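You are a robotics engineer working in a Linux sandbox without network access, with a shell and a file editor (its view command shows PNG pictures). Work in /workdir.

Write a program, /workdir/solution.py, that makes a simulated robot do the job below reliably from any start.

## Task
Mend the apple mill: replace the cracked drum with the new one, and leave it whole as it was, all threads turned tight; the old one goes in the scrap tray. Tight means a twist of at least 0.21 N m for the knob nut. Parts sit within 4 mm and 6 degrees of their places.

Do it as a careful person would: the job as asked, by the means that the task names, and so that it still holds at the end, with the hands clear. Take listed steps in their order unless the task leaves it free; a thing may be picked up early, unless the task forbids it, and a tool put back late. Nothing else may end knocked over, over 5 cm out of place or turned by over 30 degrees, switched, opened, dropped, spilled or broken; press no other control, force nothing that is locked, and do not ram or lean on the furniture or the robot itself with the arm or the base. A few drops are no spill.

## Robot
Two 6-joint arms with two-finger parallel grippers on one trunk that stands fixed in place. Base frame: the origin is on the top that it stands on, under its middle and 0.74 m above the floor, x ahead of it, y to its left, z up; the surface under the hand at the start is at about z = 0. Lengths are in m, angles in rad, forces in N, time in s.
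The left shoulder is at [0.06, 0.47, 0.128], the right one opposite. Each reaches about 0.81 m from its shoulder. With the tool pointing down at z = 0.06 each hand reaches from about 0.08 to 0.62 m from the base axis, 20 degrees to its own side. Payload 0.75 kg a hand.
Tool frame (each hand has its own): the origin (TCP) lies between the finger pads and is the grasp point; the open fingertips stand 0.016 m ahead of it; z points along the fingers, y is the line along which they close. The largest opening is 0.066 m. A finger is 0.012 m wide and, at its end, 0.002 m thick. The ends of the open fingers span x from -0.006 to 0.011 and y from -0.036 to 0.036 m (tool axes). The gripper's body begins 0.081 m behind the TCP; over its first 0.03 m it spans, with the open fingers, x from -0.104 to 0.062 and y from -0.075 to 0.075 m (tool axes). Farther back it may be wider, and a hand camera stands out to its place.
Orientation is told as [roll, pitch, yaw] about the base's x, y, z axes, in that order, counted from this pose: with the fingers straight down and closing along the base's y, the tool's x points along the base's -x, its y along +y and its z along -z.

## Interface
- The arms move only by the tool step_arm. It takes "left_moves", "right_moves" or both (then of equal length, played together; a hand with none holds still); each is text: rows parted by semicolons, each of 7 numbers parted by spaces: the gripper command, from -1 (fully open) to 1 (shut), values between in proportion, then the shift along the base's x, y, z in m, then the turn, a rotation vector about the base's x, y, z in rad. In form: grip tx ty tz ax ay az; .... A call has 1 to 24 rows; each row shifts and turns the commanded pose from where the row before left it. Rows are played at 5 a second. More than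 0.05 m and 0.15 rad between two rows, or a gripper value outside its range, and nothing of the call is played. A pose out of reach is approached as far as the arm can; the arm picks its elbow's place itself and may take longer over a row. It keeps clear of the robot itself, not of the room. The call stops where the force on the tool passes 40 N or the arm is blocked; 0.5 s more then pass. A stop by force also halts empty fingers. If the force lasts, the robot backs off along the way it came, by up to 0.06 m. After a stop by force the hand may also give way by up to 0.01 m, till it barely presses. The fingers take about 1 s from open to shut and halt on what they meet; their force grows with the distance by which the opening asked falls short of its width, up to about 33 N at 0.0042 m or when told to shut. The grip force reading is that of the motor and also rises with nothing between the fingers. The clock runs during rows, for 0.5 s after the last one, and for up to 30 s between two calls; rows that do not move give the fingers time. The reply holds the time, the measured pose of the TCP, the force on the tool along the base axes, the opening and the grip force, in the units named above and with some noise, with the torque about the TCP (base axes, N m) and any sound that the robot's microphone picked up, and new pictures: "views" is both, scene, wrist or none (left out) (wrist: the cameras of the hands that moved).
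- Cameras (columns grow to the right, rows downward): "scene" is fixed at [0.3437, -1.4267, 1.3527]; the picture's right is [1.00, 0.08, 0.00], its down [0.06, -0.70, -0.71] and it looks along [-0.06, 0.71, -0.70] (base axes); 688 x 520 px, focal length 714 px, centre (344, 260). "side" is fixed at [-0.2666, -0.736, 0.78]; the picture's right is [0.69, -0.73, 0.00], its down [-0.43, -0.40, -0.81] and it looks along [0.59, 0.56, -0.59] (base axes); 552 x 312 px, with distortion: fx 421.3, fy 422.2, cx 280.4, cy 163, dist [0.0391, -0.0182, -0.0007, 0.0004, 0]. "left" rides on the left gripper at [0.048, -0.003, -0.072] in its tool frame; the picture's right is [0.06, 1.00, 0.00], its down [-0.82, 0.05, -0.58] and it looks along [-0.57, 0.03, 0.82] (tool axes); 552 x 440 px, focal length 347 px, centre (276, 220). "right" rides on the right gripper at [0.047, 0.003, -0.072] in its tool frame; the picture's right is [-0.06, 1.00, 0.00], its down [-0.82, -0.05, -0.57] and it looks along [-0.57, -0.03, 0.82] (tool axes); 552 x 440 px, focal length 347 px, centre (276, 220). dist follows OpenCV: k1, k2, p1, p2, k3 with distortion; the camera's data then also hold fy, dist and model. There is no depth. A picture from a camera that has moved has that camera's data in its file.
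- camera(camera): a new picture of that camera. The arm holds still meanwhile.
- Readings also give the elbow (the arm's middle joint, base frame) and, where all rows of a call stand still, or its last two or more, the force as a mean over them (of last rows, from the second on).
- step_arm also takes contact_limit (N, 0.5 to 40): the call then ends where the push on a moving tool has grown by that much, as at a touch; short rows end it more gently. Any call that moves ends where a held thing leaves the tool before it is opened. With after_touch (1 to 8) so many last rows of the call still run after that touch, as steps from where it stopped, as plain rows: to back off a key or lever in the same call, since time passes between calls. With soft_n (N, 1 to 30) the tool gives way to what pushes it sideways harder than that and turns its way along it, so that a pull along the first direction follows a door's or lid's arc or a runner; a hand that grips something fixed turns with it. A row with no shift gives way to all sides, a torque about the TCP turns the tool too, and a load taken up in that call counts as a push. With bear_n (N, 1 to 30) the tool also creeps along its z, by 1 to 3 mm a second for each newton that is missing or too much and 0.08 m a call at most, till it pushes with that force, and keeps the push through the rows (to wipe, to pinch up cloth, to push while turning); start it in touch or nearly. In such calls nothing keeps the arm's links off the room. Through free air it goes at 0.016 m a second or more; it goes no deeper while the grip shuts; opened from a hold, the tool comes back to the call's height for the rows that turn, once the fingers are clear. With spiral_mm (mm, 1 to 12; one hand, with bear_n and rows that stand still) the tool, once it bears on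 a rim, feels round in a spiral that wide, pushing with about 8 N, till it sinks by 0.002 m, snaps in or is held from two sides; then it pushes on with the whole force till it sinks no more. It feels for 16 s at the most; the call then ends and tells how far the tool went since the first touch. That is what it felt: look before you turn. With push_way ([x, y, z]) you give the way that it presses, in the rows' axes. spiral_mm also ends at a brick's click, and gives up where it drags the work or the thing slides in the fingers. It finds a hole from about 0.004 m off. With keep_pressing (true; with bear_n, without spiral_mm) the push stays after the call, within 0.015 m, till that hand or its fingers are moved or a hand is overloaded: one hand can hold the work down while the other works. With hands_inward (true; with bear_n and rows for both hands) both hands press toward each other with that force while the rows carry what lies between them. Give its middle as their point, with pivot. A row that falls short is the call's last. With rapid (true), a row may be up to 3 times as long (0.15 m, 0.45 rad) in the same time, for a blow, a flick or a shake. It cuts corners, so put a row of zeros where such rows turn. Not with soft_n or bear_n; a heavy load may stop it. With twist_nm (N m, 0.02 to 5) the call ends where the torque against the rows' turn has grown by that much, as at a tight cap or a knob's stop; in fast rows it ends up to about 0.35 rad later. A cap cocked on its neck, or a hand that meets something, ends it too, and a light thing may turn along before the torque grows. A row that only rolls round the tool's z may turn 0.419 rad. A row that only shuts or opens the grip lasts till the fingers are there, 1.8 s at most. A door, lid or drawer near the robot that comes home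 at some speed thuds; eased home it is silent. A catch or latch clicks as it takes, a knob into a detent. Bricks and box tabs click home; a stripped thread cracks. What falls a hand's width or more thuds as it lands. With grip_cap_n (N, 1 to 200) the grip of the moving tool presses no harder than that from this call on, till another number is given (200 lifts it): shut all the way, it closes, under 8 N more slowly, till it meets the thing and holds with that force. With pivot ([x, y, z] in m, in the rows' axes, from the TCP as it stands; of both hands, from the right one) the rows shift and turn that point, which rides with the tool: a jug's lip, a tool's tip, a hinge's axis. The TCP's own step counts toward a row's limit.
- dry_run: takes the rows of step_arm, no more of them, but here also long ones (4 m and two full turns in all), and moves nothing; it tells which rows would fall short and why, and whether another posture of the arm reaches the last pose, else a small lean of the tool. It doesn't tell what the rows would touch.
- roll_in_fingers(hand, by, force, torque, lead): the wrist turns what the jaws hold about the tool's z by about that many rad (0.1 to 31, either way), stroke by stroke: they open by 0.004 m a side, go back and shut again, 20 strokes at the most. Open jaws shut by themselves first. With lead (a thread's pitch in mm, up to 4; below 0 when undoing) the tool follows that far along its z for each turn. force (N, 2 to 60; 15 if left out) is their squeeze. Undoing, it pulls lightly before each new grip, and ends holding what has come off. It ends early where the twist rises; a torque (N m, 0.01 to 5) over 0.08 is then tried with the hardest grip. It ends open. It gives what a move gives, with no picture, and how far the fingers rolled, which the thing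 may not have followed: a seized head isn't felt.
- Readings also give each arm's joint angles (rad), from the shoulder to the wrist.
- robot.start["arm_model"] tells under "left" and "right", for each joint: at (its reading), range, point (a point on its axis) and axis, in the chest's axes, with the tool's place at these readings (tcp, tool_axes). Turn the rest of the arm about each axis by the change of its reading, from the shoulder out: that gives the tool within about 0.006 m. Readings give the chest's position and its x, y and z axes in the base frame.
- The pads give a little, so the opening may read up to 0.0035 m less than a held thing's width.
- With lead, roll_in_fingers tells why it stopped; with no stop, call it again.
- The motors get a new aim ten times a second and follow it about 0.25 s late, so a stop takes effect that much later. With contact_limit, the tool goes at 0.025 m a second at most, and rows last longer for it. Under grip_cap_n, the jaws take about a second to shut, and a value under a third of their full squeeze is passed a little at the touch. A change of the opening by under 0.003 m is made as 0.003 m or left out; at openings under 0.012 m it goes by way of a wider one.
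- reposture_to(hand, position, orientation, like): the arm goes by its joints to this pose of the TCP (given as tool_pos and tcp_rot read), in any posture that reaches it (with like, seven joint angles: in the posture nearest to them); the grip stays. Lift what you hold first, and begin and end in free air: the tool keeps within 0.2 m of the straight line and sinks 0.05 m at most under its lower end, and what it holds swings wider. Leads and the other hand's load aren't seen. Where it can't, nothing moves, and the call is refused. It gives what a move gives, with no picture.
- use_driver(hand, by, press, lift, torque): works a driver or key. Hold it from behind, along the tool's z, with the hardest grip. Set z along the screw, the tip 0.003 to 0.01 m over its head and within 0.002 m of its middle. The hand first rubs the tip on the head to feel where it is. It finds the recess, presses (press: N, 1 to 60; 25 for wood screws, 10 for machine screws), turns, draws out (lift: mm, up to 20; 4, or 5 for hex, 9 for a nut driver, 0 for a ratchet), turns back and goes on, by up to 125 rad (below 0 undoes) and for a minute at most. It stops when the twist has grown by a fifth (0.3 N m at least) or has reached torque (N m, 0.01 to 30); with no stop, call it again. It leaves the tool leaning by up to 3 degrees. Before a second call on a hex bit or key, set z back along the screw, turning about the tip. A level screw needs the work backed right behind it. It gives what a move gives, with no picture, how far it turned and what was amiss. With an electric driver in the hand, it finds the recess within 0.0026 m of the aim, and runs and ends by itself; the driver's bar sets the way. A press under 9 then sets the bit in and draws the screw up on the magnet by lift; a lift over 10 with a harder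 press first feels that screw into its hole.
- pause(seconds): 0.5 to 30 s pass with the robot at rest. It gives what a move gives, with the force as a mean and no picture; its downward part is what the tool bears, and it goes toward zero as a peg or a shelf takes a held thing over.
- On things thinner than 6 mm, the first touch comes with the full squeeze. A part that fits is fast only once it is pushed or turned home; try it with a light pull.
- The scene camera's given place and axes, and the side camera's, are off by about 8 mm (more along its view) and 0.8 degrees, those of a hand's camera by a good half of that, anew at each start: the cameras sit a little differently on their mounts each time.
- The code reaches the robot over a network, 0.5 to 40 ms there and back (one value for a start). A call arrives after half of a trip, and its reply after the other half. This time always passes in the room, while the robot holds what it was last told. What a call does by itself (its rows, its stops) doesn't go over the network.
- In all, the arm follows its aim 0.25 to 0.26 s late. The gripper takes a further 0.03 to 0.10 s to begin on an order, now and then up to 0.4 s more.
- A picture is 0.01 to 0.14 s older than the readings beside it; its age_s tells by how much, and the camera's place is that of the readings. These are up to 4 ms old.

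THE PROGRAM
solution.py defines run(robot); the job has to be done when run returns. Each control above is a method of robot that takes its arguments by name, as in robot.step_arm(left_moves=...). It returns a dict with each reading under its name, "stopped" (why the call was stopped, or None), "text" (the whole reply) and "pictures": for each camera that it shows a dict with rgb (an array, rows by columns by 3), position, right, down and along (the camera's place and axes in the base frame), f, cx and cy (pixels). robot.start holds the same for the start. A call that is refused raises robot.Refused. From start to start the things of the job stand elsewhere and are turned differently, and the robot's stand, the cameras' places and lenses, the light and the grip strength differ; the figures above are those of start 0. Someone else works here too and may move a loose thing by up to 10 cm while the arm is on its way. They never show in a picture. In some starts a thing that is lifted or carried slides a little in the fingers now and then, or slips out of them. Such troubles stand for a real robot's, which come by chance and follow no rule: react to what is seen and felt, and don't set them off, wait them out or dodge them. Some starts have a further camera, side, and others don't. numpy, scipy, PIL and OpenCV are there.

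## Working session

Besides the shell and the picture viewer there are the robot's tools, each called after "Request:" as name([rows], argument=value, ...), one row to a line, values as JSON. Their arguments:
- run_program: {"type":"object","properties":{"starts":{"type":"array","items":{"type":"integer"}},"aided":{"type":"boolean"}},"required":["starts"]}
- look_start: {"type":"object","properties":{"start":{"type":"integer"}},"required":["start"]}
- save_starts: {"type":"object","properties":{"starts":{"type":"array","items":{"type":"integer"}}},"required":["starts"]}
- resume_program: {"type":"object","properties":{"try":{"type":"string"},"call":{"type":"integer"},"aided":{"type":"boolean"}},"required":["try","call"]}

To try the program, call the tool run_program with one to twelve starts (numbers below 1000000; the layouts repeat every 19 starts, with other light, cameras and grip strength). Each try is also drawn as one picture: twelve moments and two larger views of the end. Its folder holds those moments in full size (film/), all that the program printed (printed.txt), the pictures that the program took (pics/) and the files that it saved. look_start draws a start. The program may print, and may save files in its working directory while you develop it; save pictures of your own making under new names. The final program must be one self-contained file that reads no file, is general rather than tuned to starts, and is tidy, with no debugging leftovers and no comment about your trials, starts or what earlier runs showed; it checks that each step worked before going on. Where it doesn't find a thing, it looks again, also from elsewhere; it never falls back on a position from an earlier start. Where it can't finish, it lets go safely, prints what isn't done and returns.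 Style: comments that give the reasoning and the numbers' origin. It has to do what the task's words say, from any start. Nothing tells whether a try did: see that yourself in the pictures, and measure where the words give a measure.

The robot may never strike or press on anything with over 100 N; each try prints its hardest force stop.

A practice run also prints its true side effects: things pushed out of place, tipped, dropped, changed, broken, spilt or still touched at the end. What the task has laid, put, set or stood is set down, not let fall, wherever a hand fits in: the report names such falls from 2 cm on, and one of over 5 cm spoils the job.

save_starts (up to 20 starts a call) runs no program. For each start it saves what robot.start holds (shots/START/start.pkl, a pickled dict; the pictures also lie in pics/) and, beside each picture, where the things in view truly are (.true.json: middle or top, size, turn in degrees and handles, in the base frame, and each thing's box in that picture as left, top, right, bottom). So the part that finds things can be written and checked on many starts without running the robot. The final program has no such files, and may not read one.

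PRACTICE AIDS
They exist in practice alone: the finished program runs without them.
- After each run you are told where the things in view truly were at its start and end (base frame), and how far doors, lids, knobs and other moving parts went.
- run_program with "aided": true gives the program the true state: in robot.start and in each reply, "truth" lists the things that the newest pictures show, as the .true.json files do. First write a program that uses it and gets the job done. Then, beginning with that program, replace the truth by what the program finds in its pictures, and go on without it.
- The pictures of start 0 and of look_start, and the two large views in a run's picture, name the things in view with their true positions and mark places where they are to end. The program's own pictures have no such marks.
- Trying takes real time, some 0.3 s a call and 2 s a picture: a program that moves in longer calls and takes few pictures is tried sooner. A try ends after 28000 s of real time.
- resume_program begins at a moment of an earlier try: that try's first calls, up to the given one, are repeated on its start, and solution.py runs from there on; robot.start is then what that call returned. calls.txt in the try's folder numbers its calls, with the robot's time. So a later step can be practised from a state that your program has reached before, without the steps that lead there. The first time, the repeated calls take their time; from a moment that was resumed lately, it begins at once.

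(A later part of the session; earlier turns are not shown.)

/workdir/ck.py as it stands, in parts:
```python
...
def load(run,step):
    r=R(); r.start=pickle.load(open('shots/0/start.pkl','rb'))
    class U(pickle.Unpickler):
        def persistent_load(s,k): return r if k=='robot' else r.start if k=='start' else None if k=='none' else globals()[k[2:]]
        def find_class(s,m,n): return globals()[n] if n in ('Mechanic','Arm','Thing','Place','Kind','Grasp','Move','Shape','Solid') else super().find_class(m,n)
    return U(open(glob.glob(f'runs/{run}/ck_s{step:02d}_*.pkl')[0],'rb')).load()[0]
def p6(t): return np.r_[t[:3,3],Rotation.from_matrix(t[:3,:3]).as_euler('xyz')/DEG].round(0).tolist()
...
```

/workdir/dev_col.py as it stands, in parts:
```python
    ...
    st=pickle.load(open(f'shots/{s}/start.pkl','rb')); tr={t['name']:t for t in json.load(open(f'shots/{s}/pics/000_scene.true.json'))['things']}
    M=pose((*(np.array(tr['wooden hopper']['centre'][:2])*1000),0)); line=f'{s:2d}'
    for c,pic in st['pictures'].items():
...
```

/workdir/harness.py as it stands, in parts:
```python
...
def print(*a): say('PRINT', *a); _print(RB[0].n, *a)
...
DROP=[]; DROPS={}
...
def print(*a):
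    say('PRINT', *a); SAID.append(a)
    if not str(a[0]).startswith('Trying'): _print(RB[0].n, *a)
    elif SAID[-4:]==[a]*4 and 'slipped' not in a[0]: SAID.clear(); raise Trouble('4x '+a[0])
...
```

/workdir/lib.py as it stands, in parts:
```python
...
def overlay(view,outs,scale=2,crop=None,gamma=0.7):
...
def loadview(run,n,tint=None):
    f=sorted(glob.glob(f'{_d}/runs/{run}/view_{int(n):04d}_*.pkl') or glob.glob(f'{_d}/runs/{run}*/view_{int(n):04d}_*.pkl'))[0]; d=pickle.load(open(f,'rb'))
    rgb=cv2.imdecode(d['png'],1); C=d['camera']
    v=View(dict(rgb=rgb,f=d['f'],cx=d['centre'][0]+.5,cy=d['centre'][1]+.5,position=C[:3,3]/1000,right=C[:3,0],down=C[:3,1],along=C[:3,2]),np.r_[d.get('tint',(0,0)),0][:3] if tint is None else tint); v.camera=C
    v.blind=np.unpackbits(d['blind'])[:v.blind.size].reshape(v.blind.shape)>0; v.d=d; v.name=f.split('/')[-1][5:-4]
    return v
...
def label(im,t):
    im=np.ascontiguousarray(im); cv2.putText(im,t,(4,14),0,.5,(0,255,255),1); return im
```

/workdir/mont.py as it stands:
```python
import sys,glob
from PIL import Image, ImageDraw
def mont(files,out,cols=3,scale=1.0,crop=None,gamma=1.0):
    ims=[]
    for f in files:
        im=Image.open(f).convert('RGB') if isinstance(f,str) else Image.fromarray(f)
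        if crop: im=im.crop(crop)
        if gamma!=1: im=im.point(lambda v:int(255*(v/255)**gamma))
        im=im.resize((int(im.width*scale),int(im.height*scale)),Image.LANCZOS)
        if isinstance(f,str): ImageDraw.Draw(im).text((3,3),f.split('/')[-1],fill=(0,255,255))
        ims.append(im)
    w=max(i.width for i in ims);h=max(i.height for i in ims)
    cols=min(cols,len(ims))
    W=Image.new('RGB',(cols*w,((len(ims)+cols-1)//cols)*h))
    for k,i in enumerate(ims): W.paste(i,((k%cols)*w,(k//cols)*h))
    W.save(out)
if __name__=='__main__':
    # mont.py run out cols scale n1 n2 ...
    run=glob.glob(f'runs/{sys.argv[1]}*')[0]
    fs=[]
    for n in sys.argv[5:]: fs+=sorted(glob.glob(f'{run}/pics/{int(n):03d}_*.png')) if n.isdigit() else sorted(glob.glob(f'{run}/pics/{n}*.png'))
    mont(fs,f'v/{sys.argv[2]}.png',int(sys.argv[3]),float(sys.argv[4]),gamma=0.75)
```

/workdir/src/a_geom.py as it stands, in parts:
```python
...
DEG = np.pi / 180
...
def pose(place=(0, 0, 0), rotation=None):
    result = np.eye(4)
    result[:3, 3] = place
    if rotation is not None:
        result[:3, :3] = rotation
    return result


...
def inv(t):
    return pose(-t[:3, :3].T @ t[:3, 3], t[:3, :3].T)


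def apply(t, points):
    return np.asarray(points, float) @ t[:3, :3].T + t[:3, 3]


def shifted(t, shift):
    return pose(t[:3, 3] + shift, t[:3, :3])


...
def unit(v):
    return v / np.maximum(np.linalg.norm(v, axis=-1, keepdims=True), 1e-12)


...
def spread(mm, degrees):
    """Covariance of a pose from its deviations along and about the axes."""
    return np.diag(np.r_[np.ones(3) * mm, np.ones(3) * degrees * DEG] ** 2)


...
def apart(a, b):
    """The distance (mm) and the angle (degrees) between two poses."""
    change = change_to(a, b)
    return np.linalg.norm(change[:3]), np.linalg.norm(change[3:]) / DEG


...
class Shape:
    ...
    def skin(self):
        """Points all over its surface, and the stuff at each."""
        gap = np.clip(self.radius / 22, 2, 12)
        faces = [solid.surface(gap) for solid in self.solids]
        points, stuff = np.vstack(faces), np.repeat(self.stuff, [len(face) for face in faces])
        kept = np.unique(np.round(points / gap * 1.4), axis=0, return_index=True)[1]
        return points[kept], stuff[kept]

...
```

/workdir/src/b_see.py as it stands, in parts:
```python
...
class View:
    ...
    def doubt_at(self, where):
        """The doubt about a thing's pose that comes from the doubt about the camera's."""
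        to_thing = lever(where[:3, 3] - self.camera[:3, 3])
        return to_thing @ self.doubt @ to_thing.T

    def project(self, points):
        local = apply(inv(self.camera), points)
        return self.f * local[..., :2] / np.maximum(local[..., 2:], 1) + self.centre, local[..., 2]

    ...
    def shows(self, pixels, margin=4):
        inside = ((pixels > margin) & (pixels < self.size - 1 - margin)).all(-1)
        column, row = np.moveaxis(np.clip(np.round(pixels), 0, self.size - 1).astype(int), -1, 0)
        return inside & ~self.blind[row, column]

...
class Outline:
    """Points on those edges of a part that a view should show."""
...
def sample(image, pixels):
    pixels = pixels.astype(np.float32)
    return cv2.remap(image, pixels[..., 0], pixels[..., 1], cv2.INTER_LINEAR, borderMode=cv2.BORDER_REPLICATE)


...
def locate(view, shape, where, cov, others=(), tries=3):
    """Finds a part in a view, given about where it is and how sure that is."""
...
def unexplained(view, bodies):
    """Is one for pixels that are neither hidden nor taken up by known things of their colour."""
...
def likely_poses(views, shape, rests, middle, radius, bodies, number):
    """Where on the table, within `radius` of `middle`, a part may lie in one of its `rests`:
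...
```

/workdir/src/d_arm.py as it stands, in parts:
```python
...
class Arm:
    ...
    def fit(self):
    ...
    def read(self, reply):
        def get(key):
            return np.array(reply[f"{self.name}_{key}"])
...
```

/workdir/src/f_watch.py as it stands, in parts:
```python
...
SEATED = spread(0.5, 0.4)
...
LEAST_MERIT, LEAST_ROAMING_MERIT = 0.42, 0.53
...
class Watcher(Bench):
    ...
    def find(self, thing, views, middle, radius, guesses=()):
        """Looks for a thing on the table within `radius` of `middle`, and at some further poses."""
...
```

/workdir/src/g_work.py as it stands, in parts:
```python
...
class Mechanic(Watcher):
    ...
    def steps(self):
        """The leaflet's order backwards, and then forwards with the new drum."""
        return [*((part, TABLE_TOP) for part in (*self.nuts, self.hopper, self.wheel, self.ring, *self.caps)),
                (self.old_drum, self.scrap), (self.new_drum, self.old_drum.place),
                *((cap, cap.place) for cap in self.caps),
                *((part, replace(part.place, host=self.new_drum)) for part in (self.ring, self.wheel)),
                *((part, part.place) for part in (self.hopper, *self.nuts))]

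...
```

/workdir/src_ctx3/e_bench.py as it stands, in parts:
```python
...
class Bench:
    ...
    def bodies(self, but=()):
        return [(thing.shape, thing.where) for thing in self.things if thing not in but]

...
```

```bash
cd /workdir && grep -n "find OLD" runs/043_start50/log.txt | head -4 | cut -c1-250; ls runs/043_start50 | grep -E "view_05[0-9][0-9]" | tr '\n' ' '; cat > t7.py <<'E'
exec(open('ck.py').read())
def views_of(run,a,b):
    ns=sorted(int(f.split('view_')[1][:4]) for f in glob.glob(f'runs/{run}/view_*.pkl')); out=[]
    for n in ns:
        if a<=n<=b:
            v=loadview(run,n); v.doubt=v.d['doubt']; out.append(v)
    return out
if __name__=='__main__':
    b=load('043_start50',8); t=b.old_drum; vs=views_of('043_start50',509,532)
    print([v.name for v in vs]); print([ (x['centre'],x['yaw'],x.get('tilt')) for v in vs[:1] for x in v.d['truth'] if 'cracked' in x['name']], vs[0].d['m'])
    others=b.bodies([t])
    for k in (2,3,4):
        g=likely_poses(vs[:k],t.kind.shape,t.kind.rests,np.array([73,60,0.]),170,others,6)
        print(k,[p6(x) for x in g])
E
python3 t7.py | head -30
```

```text
284:520   find OLD_DRUM None 0.36 0.36 0.42 0.29 0.16 0.15 0.11 0.16 0.12 0.10 0.13 0.20 0.15 0.11 0.18 0.11 0.19 0.20 0.20 0.15 0.22 0.15 0.22 0.14 0.24 0.16 0.13 0.26 0.10 0.26 0.14 0.22 0.14 0.16 0.12 0.22 0.19 0.13 0.23 0.08 0.18 0.08 0.18 0.11
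286:524   find OLD_DRUM None 0.36 0.36 0.18 0.35 0.16 0.18 0.44 0.29 0.23 0.14 0.15 0.16 0.15 0.12 0.13 0.23 0.16 0.21 0.11 0.15 0.11 0.10 0.18 0.11 0.07 0.19 0.20 0.05 0.20 0.15 0.08 0.22 0.15 0.08 0.22 0.14 0.12 0.24 0.16 0.12 0.13 0.26 0.11 0.10 0
289:532   find OLD_DRUM None 0.47 0.38 0.35 0.35 0.16 0.18 0.44 0.49 0.28 0.16 0.13 0.16 0.22 0.29 0.34 0.31 0.27 0.25 0.11 0.15 0.11 0.10 0.18 0.11 0.07 0.19 0.20 0.05 0.20 0.15 0.08 0.22 0.15 0.08 0.22 0.14 0.12 0.24 0.16 0.12 0.13 0.26 0.11 0.10 0
303:590   find OLD_DRUM None 0.46 0.38 0.35 0.45 0.49 0.27 0.20 0.12 0.16 0.18 0.12 0.16 0.34 0.37 0.18 0.15 0.19 0.16
view_0513_left.pkl view_0520_right.pkl view_0524_right.pkl view_0532_left.pkl view_0536_left.pkl view_0540_left.pkl view_0545_left.pkl view_0550_left.pkl view_0554_left.pkl view_0559_left.pkl view_0567_right.pkl view_0571_right.pkl view_0576_right.pkl view_0581_right.pkl view_0585_right.pkl view_0590_right.pkl view_0594_right.pkl ['0513_left', '0520_right', '0524_right', '0532_left']
[([0.358, -0.021, 0.024], -112.0, 160)] [255. -60.   0.]
2 [[109.0, 83.0, 23.0, 0.0, 0.0, -10.0], [109.0, 57.0, 23.0, 0.0, 0.0, 180.0], [126.0, 49.0, 23.0, 0.0, 0.0, 130.0], [148.0, 87.0, 23.0, 0.0, 0.0, -90.0], [126.0, 83.0, 23.0, 0.0, 0.0, 90.0], [148.0, 66.0, 23.0, 0.0, 0.0, -40.0]]
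3 [[100.0, 66.0, 23.0, 0.0, 0.0, 10.0], [109.0, 225.0, 23.0, 0.0, 0.0, 180.0], [109.0, 57.0, 23.0, 0.0, 0.0, 180.0], [126.0, 45.0, 23.0, 0.0, 0.0, 140.0], [126.0, 83.0, 23.0, 0.0, 0.0, 90.0], [96.0, 225.0, 23.0, 0.0, 0.0, 0.0]]
4 [[105.0, 53.0, 23.0, 0.0, 0.0, -10.0], [109.0, 225.0, 23.0, 0.0, 0.0, 180.0], [105.0, 45.0, 23.0, 0.0, 0.0, 170.0], [118.0, 45.0, 23.0, 0.0, 0.0, 130.0], [122.0, 83.0, 23.0, 0.0, 0.0, -30.0], [139.0, 66.0, 23.0, 0.0, 0.0, 120.0]]
```

```bash
cd /workdir; cat > t8.py <<'E'
"""collect the searches of run 043 -> searches.pkl: (run, step, name, last pose6, view numbers, finds)"""
import re,glob,pickle
out=[]
for s in range(50,60):
    run=f'043_start{s}'; L=open(f'runs/{run}/log.txt').read().split('\n'); step=-1; drop=None; cur=None
    ns=sorted(int(f.split('view_')[1][:4]) for f in glob.glob(f'runs/{run}/view_*.pkl'))
    for l in L:
        w=l.split()
        if len(w)<2 or not w[0].isdigit(): continue
        n=int(w[0])
        if w[1]=='STEP': step=int(w[2]); drop=None; cur=None
        if w[1]=='FORCED':
            m=re.match(r'\d+ FORCED DROP (.*) \d+ \[(.*)\]',l); drop=(m[1],[float(x) for x in m[2].split()])
        if w[1]=='search':
            name=' '.join(w[2:]); cur=None
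            if drop and drop[0]==name: cur=dict(run=run,step=step,name=name,last=drop[1],first=n,finds=[]); out.append(cur); drop=None
        if w[1]=='find' and cur is not None:
            cur['finds'].append((n,w[3]!='None')); cur['views']=[k for k in ns if cur['first']<k<=n]
        if w[1]=='inspect' and cur is not None and cur['finds']: cur['after']=[k for k in ns if k>n][:1]; cur=None
pickle.dump(out,open('searches.pkl','wb'))
for i,c in enumerate(out): print(i,c['run'][-2:],c['step'],c['name'],[round(x) for x in c['last'][:3]],len(c.get('views',[])),c['finds'][-1:] )
E
python3 t8.py | head -70; cat top.py | head -30; grep -n "^    def \|^class \|^def " src/d_arm.py
```

```text
0 50 2 hopper [104, 25, 174] 2 [(250, True)]
1 50 3 handwheel [1, -121, 168] 2 [(327, True)]
2 50 7 cracked drum [73, 60, 181] 16 [(590, False)]
3 50 9 bearing cap [-193, 265, 104] 2 [(905, True)]
4 50 12 handwheel [82, -364, 101] 2 [(1179, True)]
5 51 2 hopper [0, 1, 172] 2 [(236, True)]
6 51 6 bearing cap [56, -149, 165] 2 [(424, True)]
7 51 8 new drum [-38, 132, 99] 3 [(571, True)]
8 51 11 spacer ring [77, -321, 38] 2 [(786, True)]
9 51 12 handwheel [145, -6, 121] 2 [(874, True)]
10 51 13 hopper [-216, 256, 40] 2 [(948, True)]
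11 52 2 hopper [153, 28, 163] 16 [(324, True)]
12 52 3 handwheel [0, -120, 88] 2 [(506, True)]
13 52 4 spacer ring [76, -78, 167] 4 [(582, True)]
14 52 6 bearing cap [-2, -62, 151] 2 [(724, True)]
15 53 0 knob nut [-34, 46, 197] 4 [(145, True)]
16 53 2 hopper [105, 32, 172] 16 [(414, False)]
17 53 7 cracked drum [1, 3, 235] 2 [(842, True)]
18 53 9 bearing cap [-211, 278, 139] 2 [(1041, True)]
19 53 11 spacer ring [-214, -122, 135] 2 [(1198, True)]
20 53 15 knob nut [-139, -148, 158] 2 [(2374, True)]
21 54 0 knob nut [56, 55, 207] 2 [(131, True)]
22 54 1 knob nut [-109, -114, 150] 2 [(318, True)]
23 54 2 hopper [-19, -4, 206] 2 [(417, True)]
24 54 6 bearing cap [-1, -57, 159] 2 [(610, True)]
25 54 9 bearing cap [39, 214, 114] 2 [(866, True)]
26 54 11 spacer ring [85, -211, 29] 2 [(1030, True)]
27 54 12 handwheel [30, -388, 162] 2 [(1132, True)]
28 54 15 knob nut [-141, -148, 79] 2 [(1450, True)]
29 55 1 knob nut [-69, -73, 152] 4 [(216, True)]
30 55 2 hopper [-18, 12, 244] 16 [(381, False)]
31 56 2 hopper [18, 3, 166] 2 [(242, True)]
32 56 5 bearing cap [61, -3, 154] 16 [(448, True)]
33 57 2 hopper [2, 1, 168] 2 [(255, True)]
34 57 5 bearing cap [-66, 44, 164] 2 [(400, True)]
35 57 8 new drum [125, 25, 63] 2 [(672, True)]
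36 57 13 hopper [-185, 259, 160] 2 [(1108, True)]
37 57 15 knob nut [-138, -152, 141] 2 [(1278, True)]
38 58 1 knob nut [-36, -57, 177] 2 [(202, True)]
39 58 3 handwheel [-1, -120, 104] 2 [(348, True)]
40 58 12 handwheel [88, -355, 171] 2 [(756, True)]
41 58 13 hopper [112, 510, 87] 2 [(2011, True)]
42 58 14 knob nut [-169, -75, 75] 2 [(2112, True)]
43 59 1 knob nut [-83, -88, 151] 2 [(217, True)]
44 59 2 hopper [4, 1, 163] 2 [(322, True)]
45 59 3 handwheel [-68, -118, 172] 2 [(397, True)]
46 59 4 spacer ring [-14, -55, 178] 2 [(526, True)]
47 59 6 bearing cap [-35, 10, 156] 3 [(937, True)]
48 59 8 new drum [-201, 281, 50] 2 [(1227, True)]
49 59 10 bearing cap [81, 454, 34] 2 [(1378, True)]
50 59 13 hopper [262, 0, 114] 2 [(1627, True)]
"""top.py layouts step -> v/a.png: top-down chart of the fake world before a step"""
import sys
exec(open('fake.py').read().split("if __name__")[0])
def chart(b,title='',extra=()):
    im=np.full((560,420,3),255,np.uint8); I=inv(b.trunk.pose); P=lambda p:np.int32(np.c_[p[:,0]*.5+80,280-p[:,1]*.5])
    col={GREEN:(0,130,0),RED:(200,0,0),WOOD:(210,160,90),OCHRE:(220,180,0),STEEL:(150,150,170),BLACK:(0,0,0),RUST:(120,50,20),BROWN:(110,80,60),PAPER:(200,200,230)}
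    for sh,w in b.bodies():
        for s in sh.solids: cv2.fillConvexPoly(im,cv2.convexHull(P(apply(I@w,s.corners))),col[s.stuff])
    for p in extra: cv2.circle(im,tuple(map(int,P(apply(I,[p]))[0])),3,(255,0,255),-1)
    return label(im,title)
if __name__=='__main__':
    out=[]
    for s in map(int,sys.argv[1].split(',')):
        class End(Exception): pass
        B=[]; br=Mechanic.bring
        def bring(b,t,p):
            B.append(b)
            if len(B)>int(sys.argv[2]): raise End
            br(b,t,p)
        Mechanic.bring=bring; simulate(s,0,0,0); Mechanic.bring=br; b=B[0]; t=b.caps[1]
        out.append(chart(b,str(s),[p[:3,3] for p in b.free_table(t,t.kind.rests[0]).poses[::8]]))
    Image.fromarray(np.hstack(out)).save('v/a.png')
24:class Trouble(Exception):
28:class Stopped(Trouble):
32:def slopes(function, x, step=1e-5):
38:def finger_shadow(view, tool, opening):
51:class Arm:
55:    def __init__(self, robot, name):
66:    def begin(self, base):
73:    def forward(self, q):
81:    def links(self, q):
90:    def inverse(self, tool):
103:    def base(self):
107:    def mount(self):
111:    def tool(self):
114:    def tool_at(self, q):
117:    def joints_for(self, tool):
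121:    def allowed(q):
124:    def effort(self, tool):
136:    def within_reach(self, tool):
150:    def camera_for(self, q, errors):
153:    def place_camera(self, view):
160:    def look(self):
168:    def seat_camera(self):
177:    def learn(self, view, seen):
192:    def fit(self):
208:    def read(self, reply):
220:    def call(self, method, **arguments):
228:    def anchor(self):
236:    def play(self, aims, **options):
254:    def has_dropped(self):
257:    def friction(self, q):
266:    def follow(self, path, speed, free=True, **options):
293:    def line(self, goal, start=None):
302:    def slide(self, goal, speed=6.0, free=True):
305:    def settle(self, goal, way, within, point=(0, 0, 16), tries=5):
317:    def open_to(self, opening, **options):
```

```bash
cd /workdir && sed -n 120,260p src/d_arm.py; cat > t9.py <<'E'
"""t9.py [cases] : finder benchmark"""
exec(open('t7.py').read().split("if __name__=='__main__':\n    b=load")[0])
CASES=pickle.load(open('searches.pkl','rb'))
def case(i,nmax=4):
    c=CASES[i]; b=load(c['run'],c['step']); t=(b.steps()+[(b.old_drum,0)])[c['step']][0] if c['step']>16 else [*b.nuts,b.hopper,b.wheel,b.ring,*b.caps,b.old_drum,b.new_drum,*b.caps,b.ring,b.wheel,b.hopper,*b.nuts][c['step']]
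    assert t.name==c['name'],(t.name,c)
    t.pose=pose(c['last'][:3],Rotation.from_euler('xyz',np.array(c['last'][3:])*DEG).as_matrix()); t.place=None; t.lost=True
    vs=[]
    for n in c['views'][:nmax]:
        v=loadview(c['run'],n); v.doubt=v.d['doubt']; vs.append(v)
    name={'hopper':'wooden hopper'}.get(t.name,t.name); tr=[]
    for v in vs[::-1]:
        tr=[x for x in v.d['truth'] or [] if x['name']==name and 'centre' in x]
        others=[apply(o.pose,o.kind.shape.middle) for o in (*b.caps,*b.nuts) if o is not t and o.name==t.name]
        tr=[(np.array(x['centre'])*1000-v.d['m'],x.get('tilt')) for x in tr]
        tr=[x for x in tr if all(np.linalg.norm(x[0]-o)>8 for o in others)]
        if tr: break
    return c,b,t,vs,(tr[0] if tr else (np.zeros(3),None))
def err(t,where,tr): return np.linalg.norm(apply(where,t.kind.shape.middle)-tr[0])
def below_of(t):
    last=t.pose; height = apply(last, t.kind.shape.corners)[:, 2].min()
    return [shifted(last, -fall * Z) for fall in np.arange(0, max(height - 5, 1), 10)]
if __name__=='__main__':
    for i in (map(int,sys.argv[1].split(',')) if len(sys.argv)>1 else range(len(CASES))):
        c,b,t,vs,tr=case(i); last=t.pose; res=[]; t0=time.time()
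        for k in range(2,len(vs)+1):
            t.pose=last
            if b.find(t,vs[:k],last[:3,3]*(1,1,0),170,below_of(t)): res.append('%d:%.0f'%(k,err(t,t.pose,tr))); break
            res.append('%d:-'%k)
        print(i,c['run'][-2:],t.name,'true',tr[0].round(),tr[1],res,p6(t.pose),'%.0fs'%(time.time()-t0),flush=True)
E
timeout 560 python3 t9.py 2>&1 | head -60
```

```text
    @staticmethod
    def allowed(q):
        return bool(((q > JOINT_LIMITS[:, 0]) & (q < JOINT_LIMITS[:, 1])).all())

    def effort(self, tool):
        """How awkward a pose is: nothing with the elbow well bent, the tool upright and the
        wrist far from its stops; infinite out of reach."""
        if tool[2, 2] > -0.3:
            return np.inf
        q = self.joints_for(tool)
        if not self.allowed(q) or not LEAST_BEND < q[2] < MOST_BEND or abs(q[5]) > 2.9:
            return np.inf
        awkward = ((1.2 - q[2]) / 0.35, (q[2] - 2.3) / 0.3, np.arccos(min(-tool[2, 2], 1)) / (25 * DEG),
                   (abs(q[3]) - 1.4) / 0.3, (0.6 - q[4]) / 0.12, (abs(q[5]) - 2.4) / 0.4)
        return float((np.maximum(awkward, 0) ** 2).sum())

    def within_reach(self, tool):
        """The pose, leaning outward or inward as far as it takes to reach it.  It leans about what the
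        hand holds, so that this stays where it was meant to be."""
        pivot = (tool @ self.held.pose if self.held else tool)[:3, 3]
        across = unit(np.cross(pivot - apply(self.base, self.shoulder), Z))
        for lean in sorted(range(-20, 50), key=abs):
            leaning = pivoted(tool, pivot, across * lean * DEG)
            q = self.joints_for(leaning)
            if q[2] > LEAST_BEND + 0.08 and JOINT_LIMITS[4, 0] + 0.05 < q[4] < JOINT_LIMITS[4, 1] - 0.05:
                break
        return leaning

    # -- learning its errors

    def camera_for(self, q, errors):
        return nudged(self.first_base, errors[:6]) @ self.forward(q + errors[6:12]) @ nudged(self.first_mount, errors[12:])

    def place_camera(self, view):
        """Gives one of its views the camera's pose, and the doubt about it, as known by now."""
        tool = self.tool_at(view.joints)
        by_errors = slopes(lambda errors: self.camera_for(view.joints, errors), self.errors)
        view.camera = tool @ self.mount
        view.doubt = by_errors @ self.errors_cov @ by_errors.T + carried(ARM_SCATTER, tool, view.camera)

    def look(self):
        self.play([self.aim], views="wrist")
        view = View(self.reply["pictures"][self.name], self.tint)
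        view.joints = self.q
        self.place_camera(view)
        view.blind = finger_shadow(view, self.tool, self.opening)
        return view

    def seat_camera(self):
        """The fingers show in every picture, which tells how the camera sits on the hand."""
        view = View(self.reply["pictures"][self.name], self.tint)
        view.camera, view.doubt = self.first_mount, np.diag(ARM_DOUBT[12:] ** 2)
        cov, found = locate(view, fingers(self.opening), SAME, view.doubt_at(SAME)).alone()
        cov = carried(cov + spread(0.2, 0.4), SAME, self.first_mount)
        self.mount_mark = inv(found) @ self.first_mount, np.linalg.inv(np.linalg.cholesky(cov))
        self.fit()

    def learn(self, view, seen):
        """Takes in a sighting of the mill, which truly stands at the origin."""
        seen_cov, found = seen.alone()
        scatter = carried(ARM_SCATTER, self.tool_at(view.joints), SAME)
        # Sightings from one posture err alike, so a new one takes the place of its nearest.
        gaps = [np.linalg.norm(q - view.joints) for q, _, _ in self.marks]
        if gaps and (min(gaps) < 0.04 or len(gaps) >= 30):
            del self.marks[np.argmin(gaps)]
        self.marks.append((view.joints, inv(view.camera) @ found, np.linalg.inv(np.linalg.cholesky(seen_cov + scatter))))
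        self.fit()
        # The rest of the misfit belongs to this posture, and holds for moves near it.
        rest = change_to(SAME, self.camera_for(view.joints, self.errors) @ self.marks[-1][1])
        self.local = nudged(SAME, scatter @ np.linalg.solve(seen_cov + scatter, rest))
        self.place_camera(view)

    def fit(self):
        def misfits(errors):
            rows = [errors / ARM_DOUBT]
            if self.mount_mark:
                rows.append(self.mount_mark[1] @ change_to(nudged(self.first_mount, errors[12:]), self.mount_mark[0]))
            for q, mill, scale in self.marks:
                row = scale @ change_to(self.camera_for(q, errors) @ mill, SAME)
                # A sighting that is far out counts less.
                rows.append(row / (1 + row @ row / 25) ** 0.25)
            return np.concatenate(rows)

        result = least_squares(misfits, self.errors, x_scale=ARM_DOUBT, max_nfev=12 if len(self.marks) < 6 else 3)
        self.errors, self.errors_cov = result.x, np.linalg.inv(result.jac.T @ result.jac)

    # -- moving

    def read(self, reply):
        def get(key):
            return np.array(reply[f"{self.name}_{key}"])
        # The tool's pose is read more finely than the joints are, so it refines them.
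        told = pose(get("tool_pos") * 1000, Rotation.from_euler("xyz", get("tcp_rot")).as_matrix() @ DOWN)
        q = np.delete(get("joint angles"), 2)
        fine = np.repeat([1 / 0.05, 1 / 0.0005], 3)
        rows = slopes(self.forward, q) * fine[:, None]
        self.q = q + np.linalg.solve(rows.T @ rows + np.eye(6) / 0.001 ** 2, rows.T @ (fine * change_to(told, self.forward(q))))
        self.opening, self.squeeze = float(get("opening")) * 1000, float(get("finger_force"))
        self.force, self.torque, self.reply = get("ft_force"), get("wrist_torque"), reply

    def call(self, method, **arguments):
        try:
            reply = getattr(self.robot, method)(**arguments)
        except self.robot.Refused as refusal:
            raise Trouble(f"{method} was refused: {refusal}") from None
        self.read(reply)
        return reply

    def anchor(self):
        """Rows count from the commanded pose, which is not told at the start; this sets it."""
        self.aim, self.bias = self.q + self.friction(self.q)[0] - self.bias, np.zeros(6)
        aim = self.forward(self.aim)
        self.call("reposture_to", hand=self.name, position=list(aim[:3, 3] / 1000),
                  orientation=list(Rotation.from_matrix(aim[:3, :3] @ DOWN).as_euler("xyz")),
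                  like=list(np.insert(self.q, 2, 0)))

    def play(self, aims, **options):
        """Sends a row for each set of joint aims."""
        for first in range(0, len(aims), 24):
            rows = []
            for aim in aims[first:first + 24]:
                change = change_to(self.forward(aim), self.forward(self.aim))
                rows.append(" ".join(f"{v:.7f}" for v in (self.grip, *change[:3] / 1000, *change[3:])))
                self.aim = aim
            reply = self.call("step_arm", **{f"{self.name}_moves": "; ".join(rows)}, **options)
            stopped = reply["stopped"] or ("out of reach" if "out of reach" in reply["text"] else None)
            if stopped:
                # A stop moves the commanded pose to the measured one, from which the arm would sag.
                self.anchor()
            if self.has_dropped():
                raise Trouble(f"the {self.held.name} has slipped out of the fingers")
            if stopped:
                raise Stopped(f"the {self.name} arm stopped: {stopped}")

    def has_dropped(self):
        return self.held and self.opening < 0.5 * self.held.grasp.width

    def friction(self, q):
        """The middle and the half width of the band in which each joint's aim may lead it
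        without moving it."""
        elbow, wrist, axes = self.links(q)
Traceback (most recent call last):
  File "/workdir/t9.py", line 30, in <module>
    print(i,c['run'][-2:],t.name,'true',tr[0].round(),tr[1],res,p6(t.pose),'%.0fs'%(time.time()-t0),flush=True)
    ~~~~~^^^^^^^^^^^^^^^^^^^^^^^^^^^^^^^^^^^^^^^^^^^^^^^^^^^^^^^^^^^^^^^^^^^^^^^^^^^^^^^^^^^^^^^^^^^^^^^^^^^^^^
TypeError: print() got an unexpected keyword argument 'flush'
```

```bash
cd /workdir && sed -i 's/,flush=True//' t9.py; grep -n "def print" fake.py; (timeout 570 python3 -u t9.py $(seq -s, 0 2 50) > o1.txt 2>&1 &  timeout 570 python3 -u t9.py $(seq -s, 1 2 50) > o2.txt 2>&1; wait); sort -n o1.txt o2.txt | head -60
```

```text
96:def print(*a):
0 50 hopper true [159.  18.  28.] 0 ['2:1'] [160.0, 17.0, -1.0, -0.0, -0.0, 7.0] 13s
1 50 handwheel true [  39. -238.   13.] 157 ['2:4'] [45.0, -240.0, 21.0, 113.0, 6.0, 52.0] 9s
2 50 cracked drum true [103.  39.  24.] 160 ['2:-', '3:-', '4:-'] [73.0, 60.0, 181.0, 2.0, 12.0, -1.0] 59s
3 50 bearing cap true [-199.  312.    7.] 90 ['2:0'] [-194.0, 298.0, 7.0, -89.0, 0.0, 21.0] 4s
4 50 handwheel true [  51. -323.   14.] 156 ['2:2'] [48.0, -329.0, 25.0, 111.0, 12.0, -66.0] 5s
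5 51 hopper true [  0.  -1. 146.] 0 ['2:2'] [-1.0, -0.0, 117.0, -0.0, 0.0, 0.0] 23s
6 51 bearing cap true [  83. -141.   14.] 0 ['2:1'] [84.0, -141.0, -1.0, 0.0, -0.0, -154.0] 5s
7 51 new drum true [-45. 122.  24.] 22 ['2:2'] [-63.0, 125.0, 22.0, -0.0, -17.0, 82.0] 8s
8 51 spacer ring true [  76. -328.   12.] 90 ['2:2'] [78.0, -327.0, 11.0, 0.0, -0.0, -95.0] 1s
9 51 handwheel true [159.  34.  49.] 90 ['2:4'] [147.0, 36.0, 46.0, -0.0, 55.0, 89.0] 6s
10 51 hopper true [-218.  256.   28.] 0 ['2:2'] [-219.0, 256.0, -2.0, 0.0, 1.0, -0.0] 6s
11 52 hopper true [179. 131.  52.] 5 ['2:-', '3:-', '4:-'] [153.0, 28.0, 163.0, 1.0, 0.0, 35.0] 43s
12 52 handwheel true [ -10. -133.   49.] 90 ['2:3'] [-11.0, -119.0, 46.0, 0.0, -11.0, -0.0] 5s
13 52 spacer ring true [ 185. -249.    7.] 180 ['2:-', '3:-', '4:1'] [186.0, -249.0, 6.0, -90.0, -1.0, 40.0] 9s
14 52 bearing cap true [ 120. -121.   14.] 0 ['2:1'] [121.0, -120.0, -0.0, 0.0, -0.0, 169.0] 5s
15 53 knob nut true [-118.   10.   12.] 83 ['2:-', '3:-', '4:4'] [-117.0, -31.0, 6.0, -83.0, 68.0, 9.0] 17s
16 53 hopper true [168. -64.  72.] 132 ['2:-', '3:-', '4:-'] [105.0, 32.0, 172.0, 2.0, 0.0, -46.0] 50s
17 53 cracked drum true [ 25. -19.  96.] 124 ['2:6'] [24.0, 3.0, 96.0, -8.0, -3.0, -3.0] 19s
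18 53 bearing cap true [-201.  277.   14.] 0 ['2:2'] [-202.0, 279.0, -0.0, 0.0, 1.0, 2.0] 5s
19 53 spacer ring true [-216. -120.   12.] 90 ['2:2'] [-216.0, -118.0, 11.0, -0.0, 0.0, -90.0] 3s
20 53 knob nut true [-140. -147.   40.] 0 ['2:4'] [-139.0, -146.0, -4.0, -0.0, -0.0, 40.0] 4s
21 54 knob nut true [118.  28.  12.] 83 ['2:-'] [56.0, 55.0, 207.0, 1.0, -0.0, 61.0] 5s
22 54 knob nut true [ 44. 346.  40.] 0 ['2:482'] [-108.0, -111.0, -4.0, 0.0, -0.0, -114.0] 4s
23 54 hopper true [-17.  33. 145.] 3 ['2:5'] [-16.0, 34.0, 112.0, 0.0, -2.0, 19.0] 21s
24 54 bearing cap true [171. -58.   7.] 90 ['2:1'] [158.0, -53.0, 6.0, -90.0, 1.0, -109.0] 6s
25 54 bearing cap true [ 50. 188.  14.] 0 ['2:2'] [50.0, 190.0, -0.0, -0.0, -1.0, 71.0] 4s
26 54 spacer ring true [  84. -211.   12.] 90 ['2:2'] [85.0, -211.0, 10.0, -0.0, -0.0, -92.0] 1s
27 54 handwheel true [ -20. -458.   13.] 157 ['2:3'] [-22.0, -465.0, 23.0, 113.0, 4.0, -51.0] 6s
28 54 knob nut true [ -52. -122.   12.] 83 ['2:3'] [-57.0, -160.0, 7.0, -69.0, 67.0, 15.0] 3s
29 55 knob nut true [ -45. -155.   12.] 83 ['2:-', '3:2'] [-49.0, -117.0, 9.0, -74.0, 67.0, -159.0] 12s
30 55 hopper true [-206.  133.   48.] 148 ['2:-', '3:-', '4:-'] [-18.0, 12.0, 244.0, -3.0, -2.0, 1.0] 92s
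31 56 hopper true [ 38.  -7. 157.] 10 ['2:1'] [37.0, -2.0, 129.0, 9.0, 5.0, -29.0] 21s
32 56 bearing cap true [270. 139.   7.] 90 ['2:-', '3:-', '4:-'] [61.0, -3.0, 154.0, -1.0, -0.0, -22.0] 19s
33 57 hopper true [  0.   0. 146.] 0 ['2:1'] [0.0, -0.0, 117.0, -0.0, -0.0, -0.0] 19s
34 57 bearing cap true [-246.  155.    7.] 90 ['2:3'] [-250.0, 140.0, 10.0, -90.0, 0.0, -20.0] 3s
35 57 new drum true [139.  76.  23.] 100 ['2:2'] [125.0, 67.0, 21.0, -0.0, 8.0, 124.0] 7s
36 57 hopper true [-198.  275.   28.] 0 ['2:1'] [-199.0, 275.0, -0.0, 0.0, 0.0, 6.0] 6s
37 57 knob nut true [-153. -183.   12.] 83 ['2:1'] [-136.0, -147.0, 8.0, -79.0, 66.0, 165.0] 5s
38 58 knob nut true [-36. -58. 174.] 0 ['2:3'] [-36.0, -57.0, 131.0, 1.0, -0.0, -156.0] 3s
39 58 handwheel true [  32. -213.   13.] 157 ['2:3'] [38.0, -215.0, 22.0, 113.0, 4.0, 64.0] 5s
40 58 handwheel true [  33. -313.   15.] 155 ['2:1'] [31.0, -319.0, 26.0, 107.0, -17.0, 16.0] 4s
41 58 hopper true [116. 510.  28.] 0 ['2:4'] [119.0, 513.0, 2.0, 1.0, -1.0, 0.0] 8s
42 58 knob nut true [-169.  -75.   40.] 0 ['2:3'] [-170.0, -73.0, -2.0, 0.0, 0.0, -93.0] 1s
43 59 knob nut true [-119.  -73.   12.] 83 ['2:1'] [-102.0, -108.0, 5.0, -66.0, 65.0, 48.0] 5s
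44 59 hopper true [  0.  -1. 146.] 0 ['2:1'] [1.0, -1.0, 118.0, -0.0, -0.0, 0.0] 7s
45 59 handwheel true [ -38. -181.   13.] 157 ['2:3'] [-31.0, -183.0, 22.0, 113.0, 8.0, 56.0] 5s
46 59 spacer ring true [-13. -54. 130.] 87 ['2:102'] [-12.0, -55.0, 28.0, -1.0, 0.0, 2.0] 1s
47 59 bearing cap true [-201.  -85.    7.] 90 ['2:-', '3:0'] [-187.0, -83.0, 6.0, 88.0, -1.0, -82.0] 11s
48 59 new drum true [-188.  287.   23.] 169 ['2:3'] [-203.0, 279.0, 21.0, 1.0, -11.0, 115.0] 2s
49 59 bearing cap true [ 87. 426.   7.] 90 ['2:1'] [80.0, 438.0, 5.0, 88.0, 1.0, 28.0] 2s
50 59 hopper true [277.  -1.  28.] 0 ['2:1'] [278.0, -1.0, 1.0, 0.0, -0.0, -10.0] 4s
```

```bash
cd /workdir && cp -r src src_043 && cat > t10.py <<'E'
exec(open('t9.py').read().split("if __name__=='__main__':\n    for i in")[0])
from mont import mont
def colour_chart(views, masks, stuff, points):
    total, weight = 0, 0.1
    for view, mask in zip(views, masks):
        pixels, depth = view.project(points)
        share = sample(mask, pixels) * view.shows(pixels) * (depth > 60) * view.f / np.maximum(depth, 60)
        total, weight = total + share * (sample(view.looks[stuff], pixels) / np.float32(127.5) - 1), weight + share
    return np.float32(total / weight)

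def tumbled_poses(views, shape, middle, radius, bodies, number):
    cell = float(np.clip(shape.radius / 20, 3, 10))
    reach = radius + shape.radius
    grid = np.stack(np.mgrid[-reach:reach:cell, -reach:reach:cell, -cell:200:cell], -1) + middle
    flat = grid.reshape(len(grid), -1, 3)
    masks = [unexplained(view, bodies) for view in views]
    points, stuff = shape.skin
    main = np.bincount(stuff).argmax()
    chart = colour_chart(views, masks, main, flat).reshape(grid.shape[:3])
    known = np.vstack([apply(where, other.skin[0]) for other, where in bodies])
    def cells(at):
        return tuple(np.moveaxis(np.clip((at - grid[0, 0, 0]) / cell + 0.5, 0, np.array(chart.shape) - 1).astype(int), -1, 0))
    chart[cells(known)] = np.minimum(chart[cells(known)], -0.5)
    chart[:, :, 0] = -1
    rng = np.random.default_rng(0)
    body = points - shape.middle
    beside = rng.choice(body, 4000) + unit(rng.normal(size=(4000, 3))) * 4 * cell
    hull = ConvexHull(body).equations
    beside = beside[(beside @ hull[:, :3].T + hull[:, 3]).max(1) > 2 * cell]
    spots = np.float32(np.vstack([rng.choice(body[stuff == main], 120), rng.choice(beside, 120)]))
    weights = np.float32([1 / 120] * 120 + [-0.6 / 120] * 120)
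    def score(places, turns_):
        return chart[cells(places[:, None] + spots @ np.float32(turns_.inv().as_matrix()))] @ weights
    blurred = uniform_filter(chart, max(int(shape.radius / cell * 0.7), 1))
    odds = np.exp(8 * blurred.ravel().astype(float))
    places = grid.reshape(-1, 3)[rng.choice(odds.size, 20000, p=odds / odds.sum())]
    turns_ = Rotation.random(len(places), 0)
    scores = score(places, turns_)
    keep = np.argsort(-scores)[:300]; places, turns_, scores = places[keep], turns_[keep], scores[keep]
    for size in np.geomspace(0.3, 0.03, 150):
        p = places + rng.normal(size=places.shape) * size * shape.radius * 0.4
        t = Rotation.from_rotvec(rng.normal(size=places.shape) * size) * turns_
        s = score(p, t); better = s > scores
        places[better], turns_[better], scores[better] = p[better], t[better], s[better]
    best = []
    for k in np.argsort(-scores):
        where = pose(places[k], turns_[k].as_matrix()) @ pose(-shape.middle)
        if len(best) < number and all(np.greater(apart(where, other), (6 * cell, 25)).any() for other, _ in best):
            best.append((where, scores[k]))
    return best
from scipy.spatial import ConvexHull
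from scipy.ndimage import uniform_filter
def fit_one(shape, where, views, others, cov):
    seen=[]
    for view in sorted(views, key=lambda view: -len(Outline(view, shape, where, others).points))[:3]:
        seen.append(locate(view, shape, where, cov + view.doubt_at(where), others))
        if seen[-1].merit > LEAST_MERIT:
            where, cov = seen[-1].pose, seen[-1].cov + view.doubt_at(where) + SEATED
    return np.average([fit.merit for fit in seen], weights=[fit.count / max(fit.share, 0.01) + 1 for fit in seen]), where, [round(f.merit,2) for f in seen]
if __name__=='__main__':
    ims=[]
    for i in map(int,sys.argv[1].split(',')):
        c,b,t,vs,tr=case(i,int(sys.argv[2])); t0=time.time(); sh=t.kind.shape; others=b.bodies([t])
        g=tumbled_poses(vs,sh,t.pose[:3,3]*(1,1,0),170,others,8)
        print(i,t.name,tr[0].round(),tr[1],'%.0fs'%(time.time()-t0)); res=[]
        for w,s in g:
            m,w2,ms=fit_one(sh,w,vs,others,spread(max(sh.radius/12,5),8)); res.append((m,w2))
            print('   %.2f'%s,p6(w),'err %.0f'%err(t,w,tr),'-> %.2f'%m,ms,p6(w2),'err %.0f'%err(t,w2,tr))
        w2=max(res,key=lambda r:r[0])[1]
        for v in (vs*4)[:4]: ims.append(label(overlay(v,[Outline(v,sh,g[0][0],others).pixels,Outline(v,sh,w2,others).pixels],.7),str(i)))
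    mont(ims,'v/a.png',4)
E
timeout 560 python3 -u t10.py 2,11,16,30,46 4 2>&1 | head -60
```

```text
2 cracked drum [103.  39.  24.] 160 1s
   0.87 [110.0, 49.0, 22.0, 165.0, -82.0, 1.0] err 29 -> 0.38 [np.float64(0.41), np.float64(0.44), np.float64(0.3)] [107.0, 55.0, 21.0, 178.0, -68.0, -20.0] err 34
   0.85 [114.0, 55.0, 24.0, 9.0, -61.0, 155.0] err 36 -> 0.45 [np.float64(0.47), np.float64(0.34), np.float64(0.56)] [108.0, 55.0, 21.0, -1.0, -65.0, 159.0] err 34
   0.84 [112.0, 76.0, 22.0, -1.0, -57.0, -14.0] err 21 -> 0.48 [np.float64(0.39), np.float64(0.59), np.float64(0.47)] [109.0, 57.0, 20.0, 1.0, -70.0, -23.0] err 4
   0.83 [115.0, 77.0, 21.0, -176.0, -84.0, 162.0] err 22 -> 0.43 [np.float64(0.36), np.float64(0.45), np.float64(0.48)] [107.0, 55.0, 20.0, 180.0, -79.0, 158.0] err 4
   0.82 [141.0, 75.0, 20.0, 176.0, -78.0, -58.0] err 69 -> 0.16 [np.float64(0.14), np.float64(0.18), np.float64(0.16)] [141.0, 75.0, 20.0, 176.0, -78.0, -58.0] err 69
   0.82 [107.0, 57.0, 20.0, 178.0, -17.0, -14.0] err 36 -> 0.44 [np.float64(0.33), np.float64(0.47), np.float64(0.54)] [108.0, 55.0, 21.0, -180.0, -25.0, -22.0] err 34
   0.82 [148.0, 90.0, 21.0, 2.0, -60.0, -69.0] err 53 -> 0.15 [np.float64(0.14), np.float64(0.18), np.float64(0.13)] [148.0, 90.0, 21.0, 2.0, -60.0, -69.0] err 53
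   0.82 [100.0, 69.0, 20.0, -2.0, -74.0, 5.0] err 13 -> 0.23 [np.float64(0.24), np.float64(0.18), np.float64(0.27)] [100.0, 69.0, 20.0, -2.0, -74.0, 5.0] err 13
11 hopper [179. 131.  52.] 5 1s
   1.04 [184.0, 141.0, 5.0, -1.0, -4.0, 39.0] err 21 -> 0.79 [np.float64(0.84), np.float64(0.82), np.float64(0.69)] [180.0, 133.0, 24.0, 3.0, -4.0, 52.0] err 1
   1.04 [184.0, 130.0, 7.0, -1.0, 0.0, -132.0] err 18 -> 0.79 [np.float64(0.82), np.float64(0.84), np.float64(0.7)] [180.0, 133.0, 24.0, -3.0, 4.0, -128.0] err 1
   1.01 [221.0, 107.0, 69.0, 112.0, -5.0, -133.0] err 25 -> 0.28 [np.float64(0.27), np.float64(0.26), np.float64(0.31)] [221.0, 107.0, 69.0, 112.0, -5.0, -133.0] err 25
   0.98 [216.0, 99.0, 62.0, -113.0, -7.0, 51.0] err 24 -> 0.26 [np.float64(0.29), np.float64(0.25), np.float64(0.23)] [216.0, 99.0, 62.0, -113.0, -7.0, 51.0] err 24
   0.97 [198.0, 174.0, 26.0, -9.0, -32.0, -108.0] err 62 -> 0.30 [np.float64(0.31), np.float64(0.41), np.float64(0.13)] [198.0, 174.0, 26.0, -9.0, -32.0, -108.0] err 62
   0.95 [192.0, 136.0, 3.0, 2.0, 0.0, -86.0] err 25 -> 0.14 [np.float64(0.16), np.float64(0.12), np.float64(0.15)] [192.0, 136.0, 3.0, 2.0, 0.0, -86.0] err 25
   0.95 [210.0, 197.0, 10.0, -13.0, -14.0, -115.0] err 82 -> 0.26 [np.float64(0.39), np.float64(0.24), np.float64(0.11)] [210.0, 197.0, 10.0, -13.0, -14.0, -115.0] err 82
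   0.95 [218.0, 197.0, 71.0, 150.0, -17.0, -74.0] err 63 -> 0.22 [np.float64(0.29), np.float64(0.19), np.float64(0.17)] [218.0, 197.0, 71.0, 150.0, -17.0, -74.0] err 63
16 hopper [168. -64.  72.] 132 1s
   0.87 [150.0, -38.0, 83.0, 166.0, -62.0, -41.0] err 7 -> 0.74 [np.float64(0.72), np.float64(0.76), np.float64(0.75)] [157.0, -46.0, 88.0, -180.0, -48.0, -59.0] err 2
   0.83 [174.0, -72.0, 54.0, -58.0, -3.0, 27.0] err 14 -> 0.27 [np.float64(0.28), np.float64(0.28), np.float64(0.24)] [174.0, -72.0, 54.0, -58.0, -3.0, 27.0] err 14
   0.81 [203.0, -51.0, 6.0, -2.0, -3.0, 129.0] err 53 -> 0.16 [np.float64(0.1), np.float64(0.15), np.float64(0.25)] [203.0, -51.0, 6.0, -2.0, -3.0, 129.0] err 53
   0.79 [196.0, -111.0, 117.0, -134.0, 1.0, 34.0] err 43 -> 0.11 [np.float64(0.14), np.float64(0.07), np.float64(0.14)] [196.0, -111.0, 117.0, -134.0, 1.0, 34.0] err 43
   0.78 [158.0, -37.0, 81.0, 115.0, 38.0, 33.0] err 3 -> 0.13 [np.float64(0.14), np.float64(0.12), np.float64(0.12)] [158.0, -37.0, 81.0, 115.0, 38.0, 33.0] err 3
   0.77 [191.0, -73.0, 35.0, -33.0, -13.0, 40.0] err 17 -> 0.24 [np.float64(0.17), np.float64(0.34), np.float64(0.22)] [191.0, -73.0, 35.0, -33.0, -13.0, 40.0] err 17
   0.76 [161.0, -43.0, 83.0, -134.0, -26.0, -132.0] err 7 -> 0.13 [np.float64(0.15), np.float64(0.1), np.float64(0.13)] [161.0, -43.0, 83.0, -134.0, -26.0, -132.0] err 7
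   0.76 [200.0, -37.0, 1.0, 2.0, 2.0, -33.0] err 60 -> 0.12 [np.float64(0.14), np.float64(0.09), np.float64(0.13)] [200.0, -37.0, 1.0, 2.0, 2.0, -33.0] err 60
30 hopper [-206.  133.   48.] 148 1s
   0.99 [-201.0, 137.0, 5.0, -1.0, 1.0, 34.0] err 17 -> 0.30 [np.float64(0.24), np.float64(0.26), np.float64(0.67)] [-206.0, 121.0, -7.0, -4.0, 5.0, 40.0] err 29
   0.96 [-176.0, 150.0, 80.0, -128.0, 2.0, 137.0] err 21 -> 0.79 [np.float64(0.82), np.float64(0.74), np.float64(0.76)] [-195.0, 142.0, 72.0, -148.0, 0.0, 133.0] err 1
   0.95 [-177.0, 153.0, 76.0, 128.0, 2.0, -37.0] err 19 -> 0.79 [np.float64(0.81), np.float64(0.74), np.float64(0.76)] [-195.0, 142.0, 72.0, 148.0, -0.0, -47.0] err 1
   0.93 [-214.0, 122.0, 28.0, 1.0, -38.0, -132.0] err 4 -> 0.30 [np.float64(0.47), np.float64(0.12), np.float64(0.03)] [-194.0, 132.0, 44.0, 2.0, -32.0, -137.0] err 31
   0.91 [-200.0, 124.0, 26.0, -6.0, -42.0, -89.0] err 13 -> 0.23 [np.float64(0.1), np.float64(0.38), np.float64(0.41)] [-200.0, 124.0, 26.0, -6.0, -42.0, -89.0] err 13
   0.91 [-179.0, 156.0, 75.0, 138.0, -36.0, -75.0] err 17 -> 0.23 [np.float64(0.12), np.float64(0.22), np.float64(0.55)] [-195.0, 172.0, 82.0, 137.0, -32.0, -74.0] err 30
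   0.90 [-192.0, 129.0, 4.0, 3.0, -0.0, -170.0] err 21 -> 0.19 [np.float64(0.11), np.float64(0.29), np.float64(0.35)] [-192.0, 129.0, 4.0, 3.0, -0.0, -170.0] err 21
   0.89 [-208.0, 135.0, 2.0, 3.0, 2.0, 81.0] err 18 -> 0.19 [np.float64(0.16), np.float64(0.25), np.float64(0.05)] [-208.0, 135.0, 2.0, 3.0, 2.0, 81.0] err 18
46 spacer ring [-13. -54. 130.] 87 1s
   0.70 [161.0, -199.0, 126.0, -131.0, -30.0, 162.0] err 226 -> 0.11 [np.float64(0.11), 0.0] [161.0, -199.0, 126.0, -131.0, -30.0, 162.0] err 226
   0.69 [166.0, -202.0, 121.0, -88.0, -38.0, 119.0] err 233 -> 0.18 [np.float64(0.19), 0.0] [166.0, -202.0, 121.0, -88.0, -38.0, 119.0] err 233
   0.68 [169.0, -202.0, 119.0, -102.0, 15.0, -137.0] err 235 -> 0.10 [np.float64(0.1), 0.0] [169.0, -202.0, 119.0, -102.0, 15.0, -137.0] err 235
   0.68 [154.0, -196.0, 129.0, -101.0, -33.0, 158.0] err 219 -> 0.18 [np.float64(0.18), 0.0] [154.0, -196.0, 129.0, -101.0, -33.0, 158.0] err 219
   0.68 [153.0, -194.0, 130.0, -126.0, -17.0, -179.0] err 217 -> 0.12 [np.float64(0.12), 0.0] [153.0, -194.0, 130.0, -126.0, -17.0, -179.0] err 217
   0.67 [160.0, -197.0, 124.0, -64.0, -43.0, 87.0] err 225 -> 0.16 [np.float64(0.17), 0.0] [160.0, -197.0, 124.0, -64.0, -43.0, 87.0] err 225
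   0.66 [161.0, -199.0, 124.0, -87.0, 40.0, -44.0] err 226 -> 0.14 [np.float64(0.15), 0.0] [161.0, -199.0, 124.0, -87.0, 40.0, -44.0] err 226
   0.66 [146.0, -192.0, 135.0, -75.0, -39.0, 101.0] err 210 -> 0.16 [np.float64(0.16), 0.0] [146.0, -192.0, 135.0, -75.0, -39.0, 101.0] err 210
```

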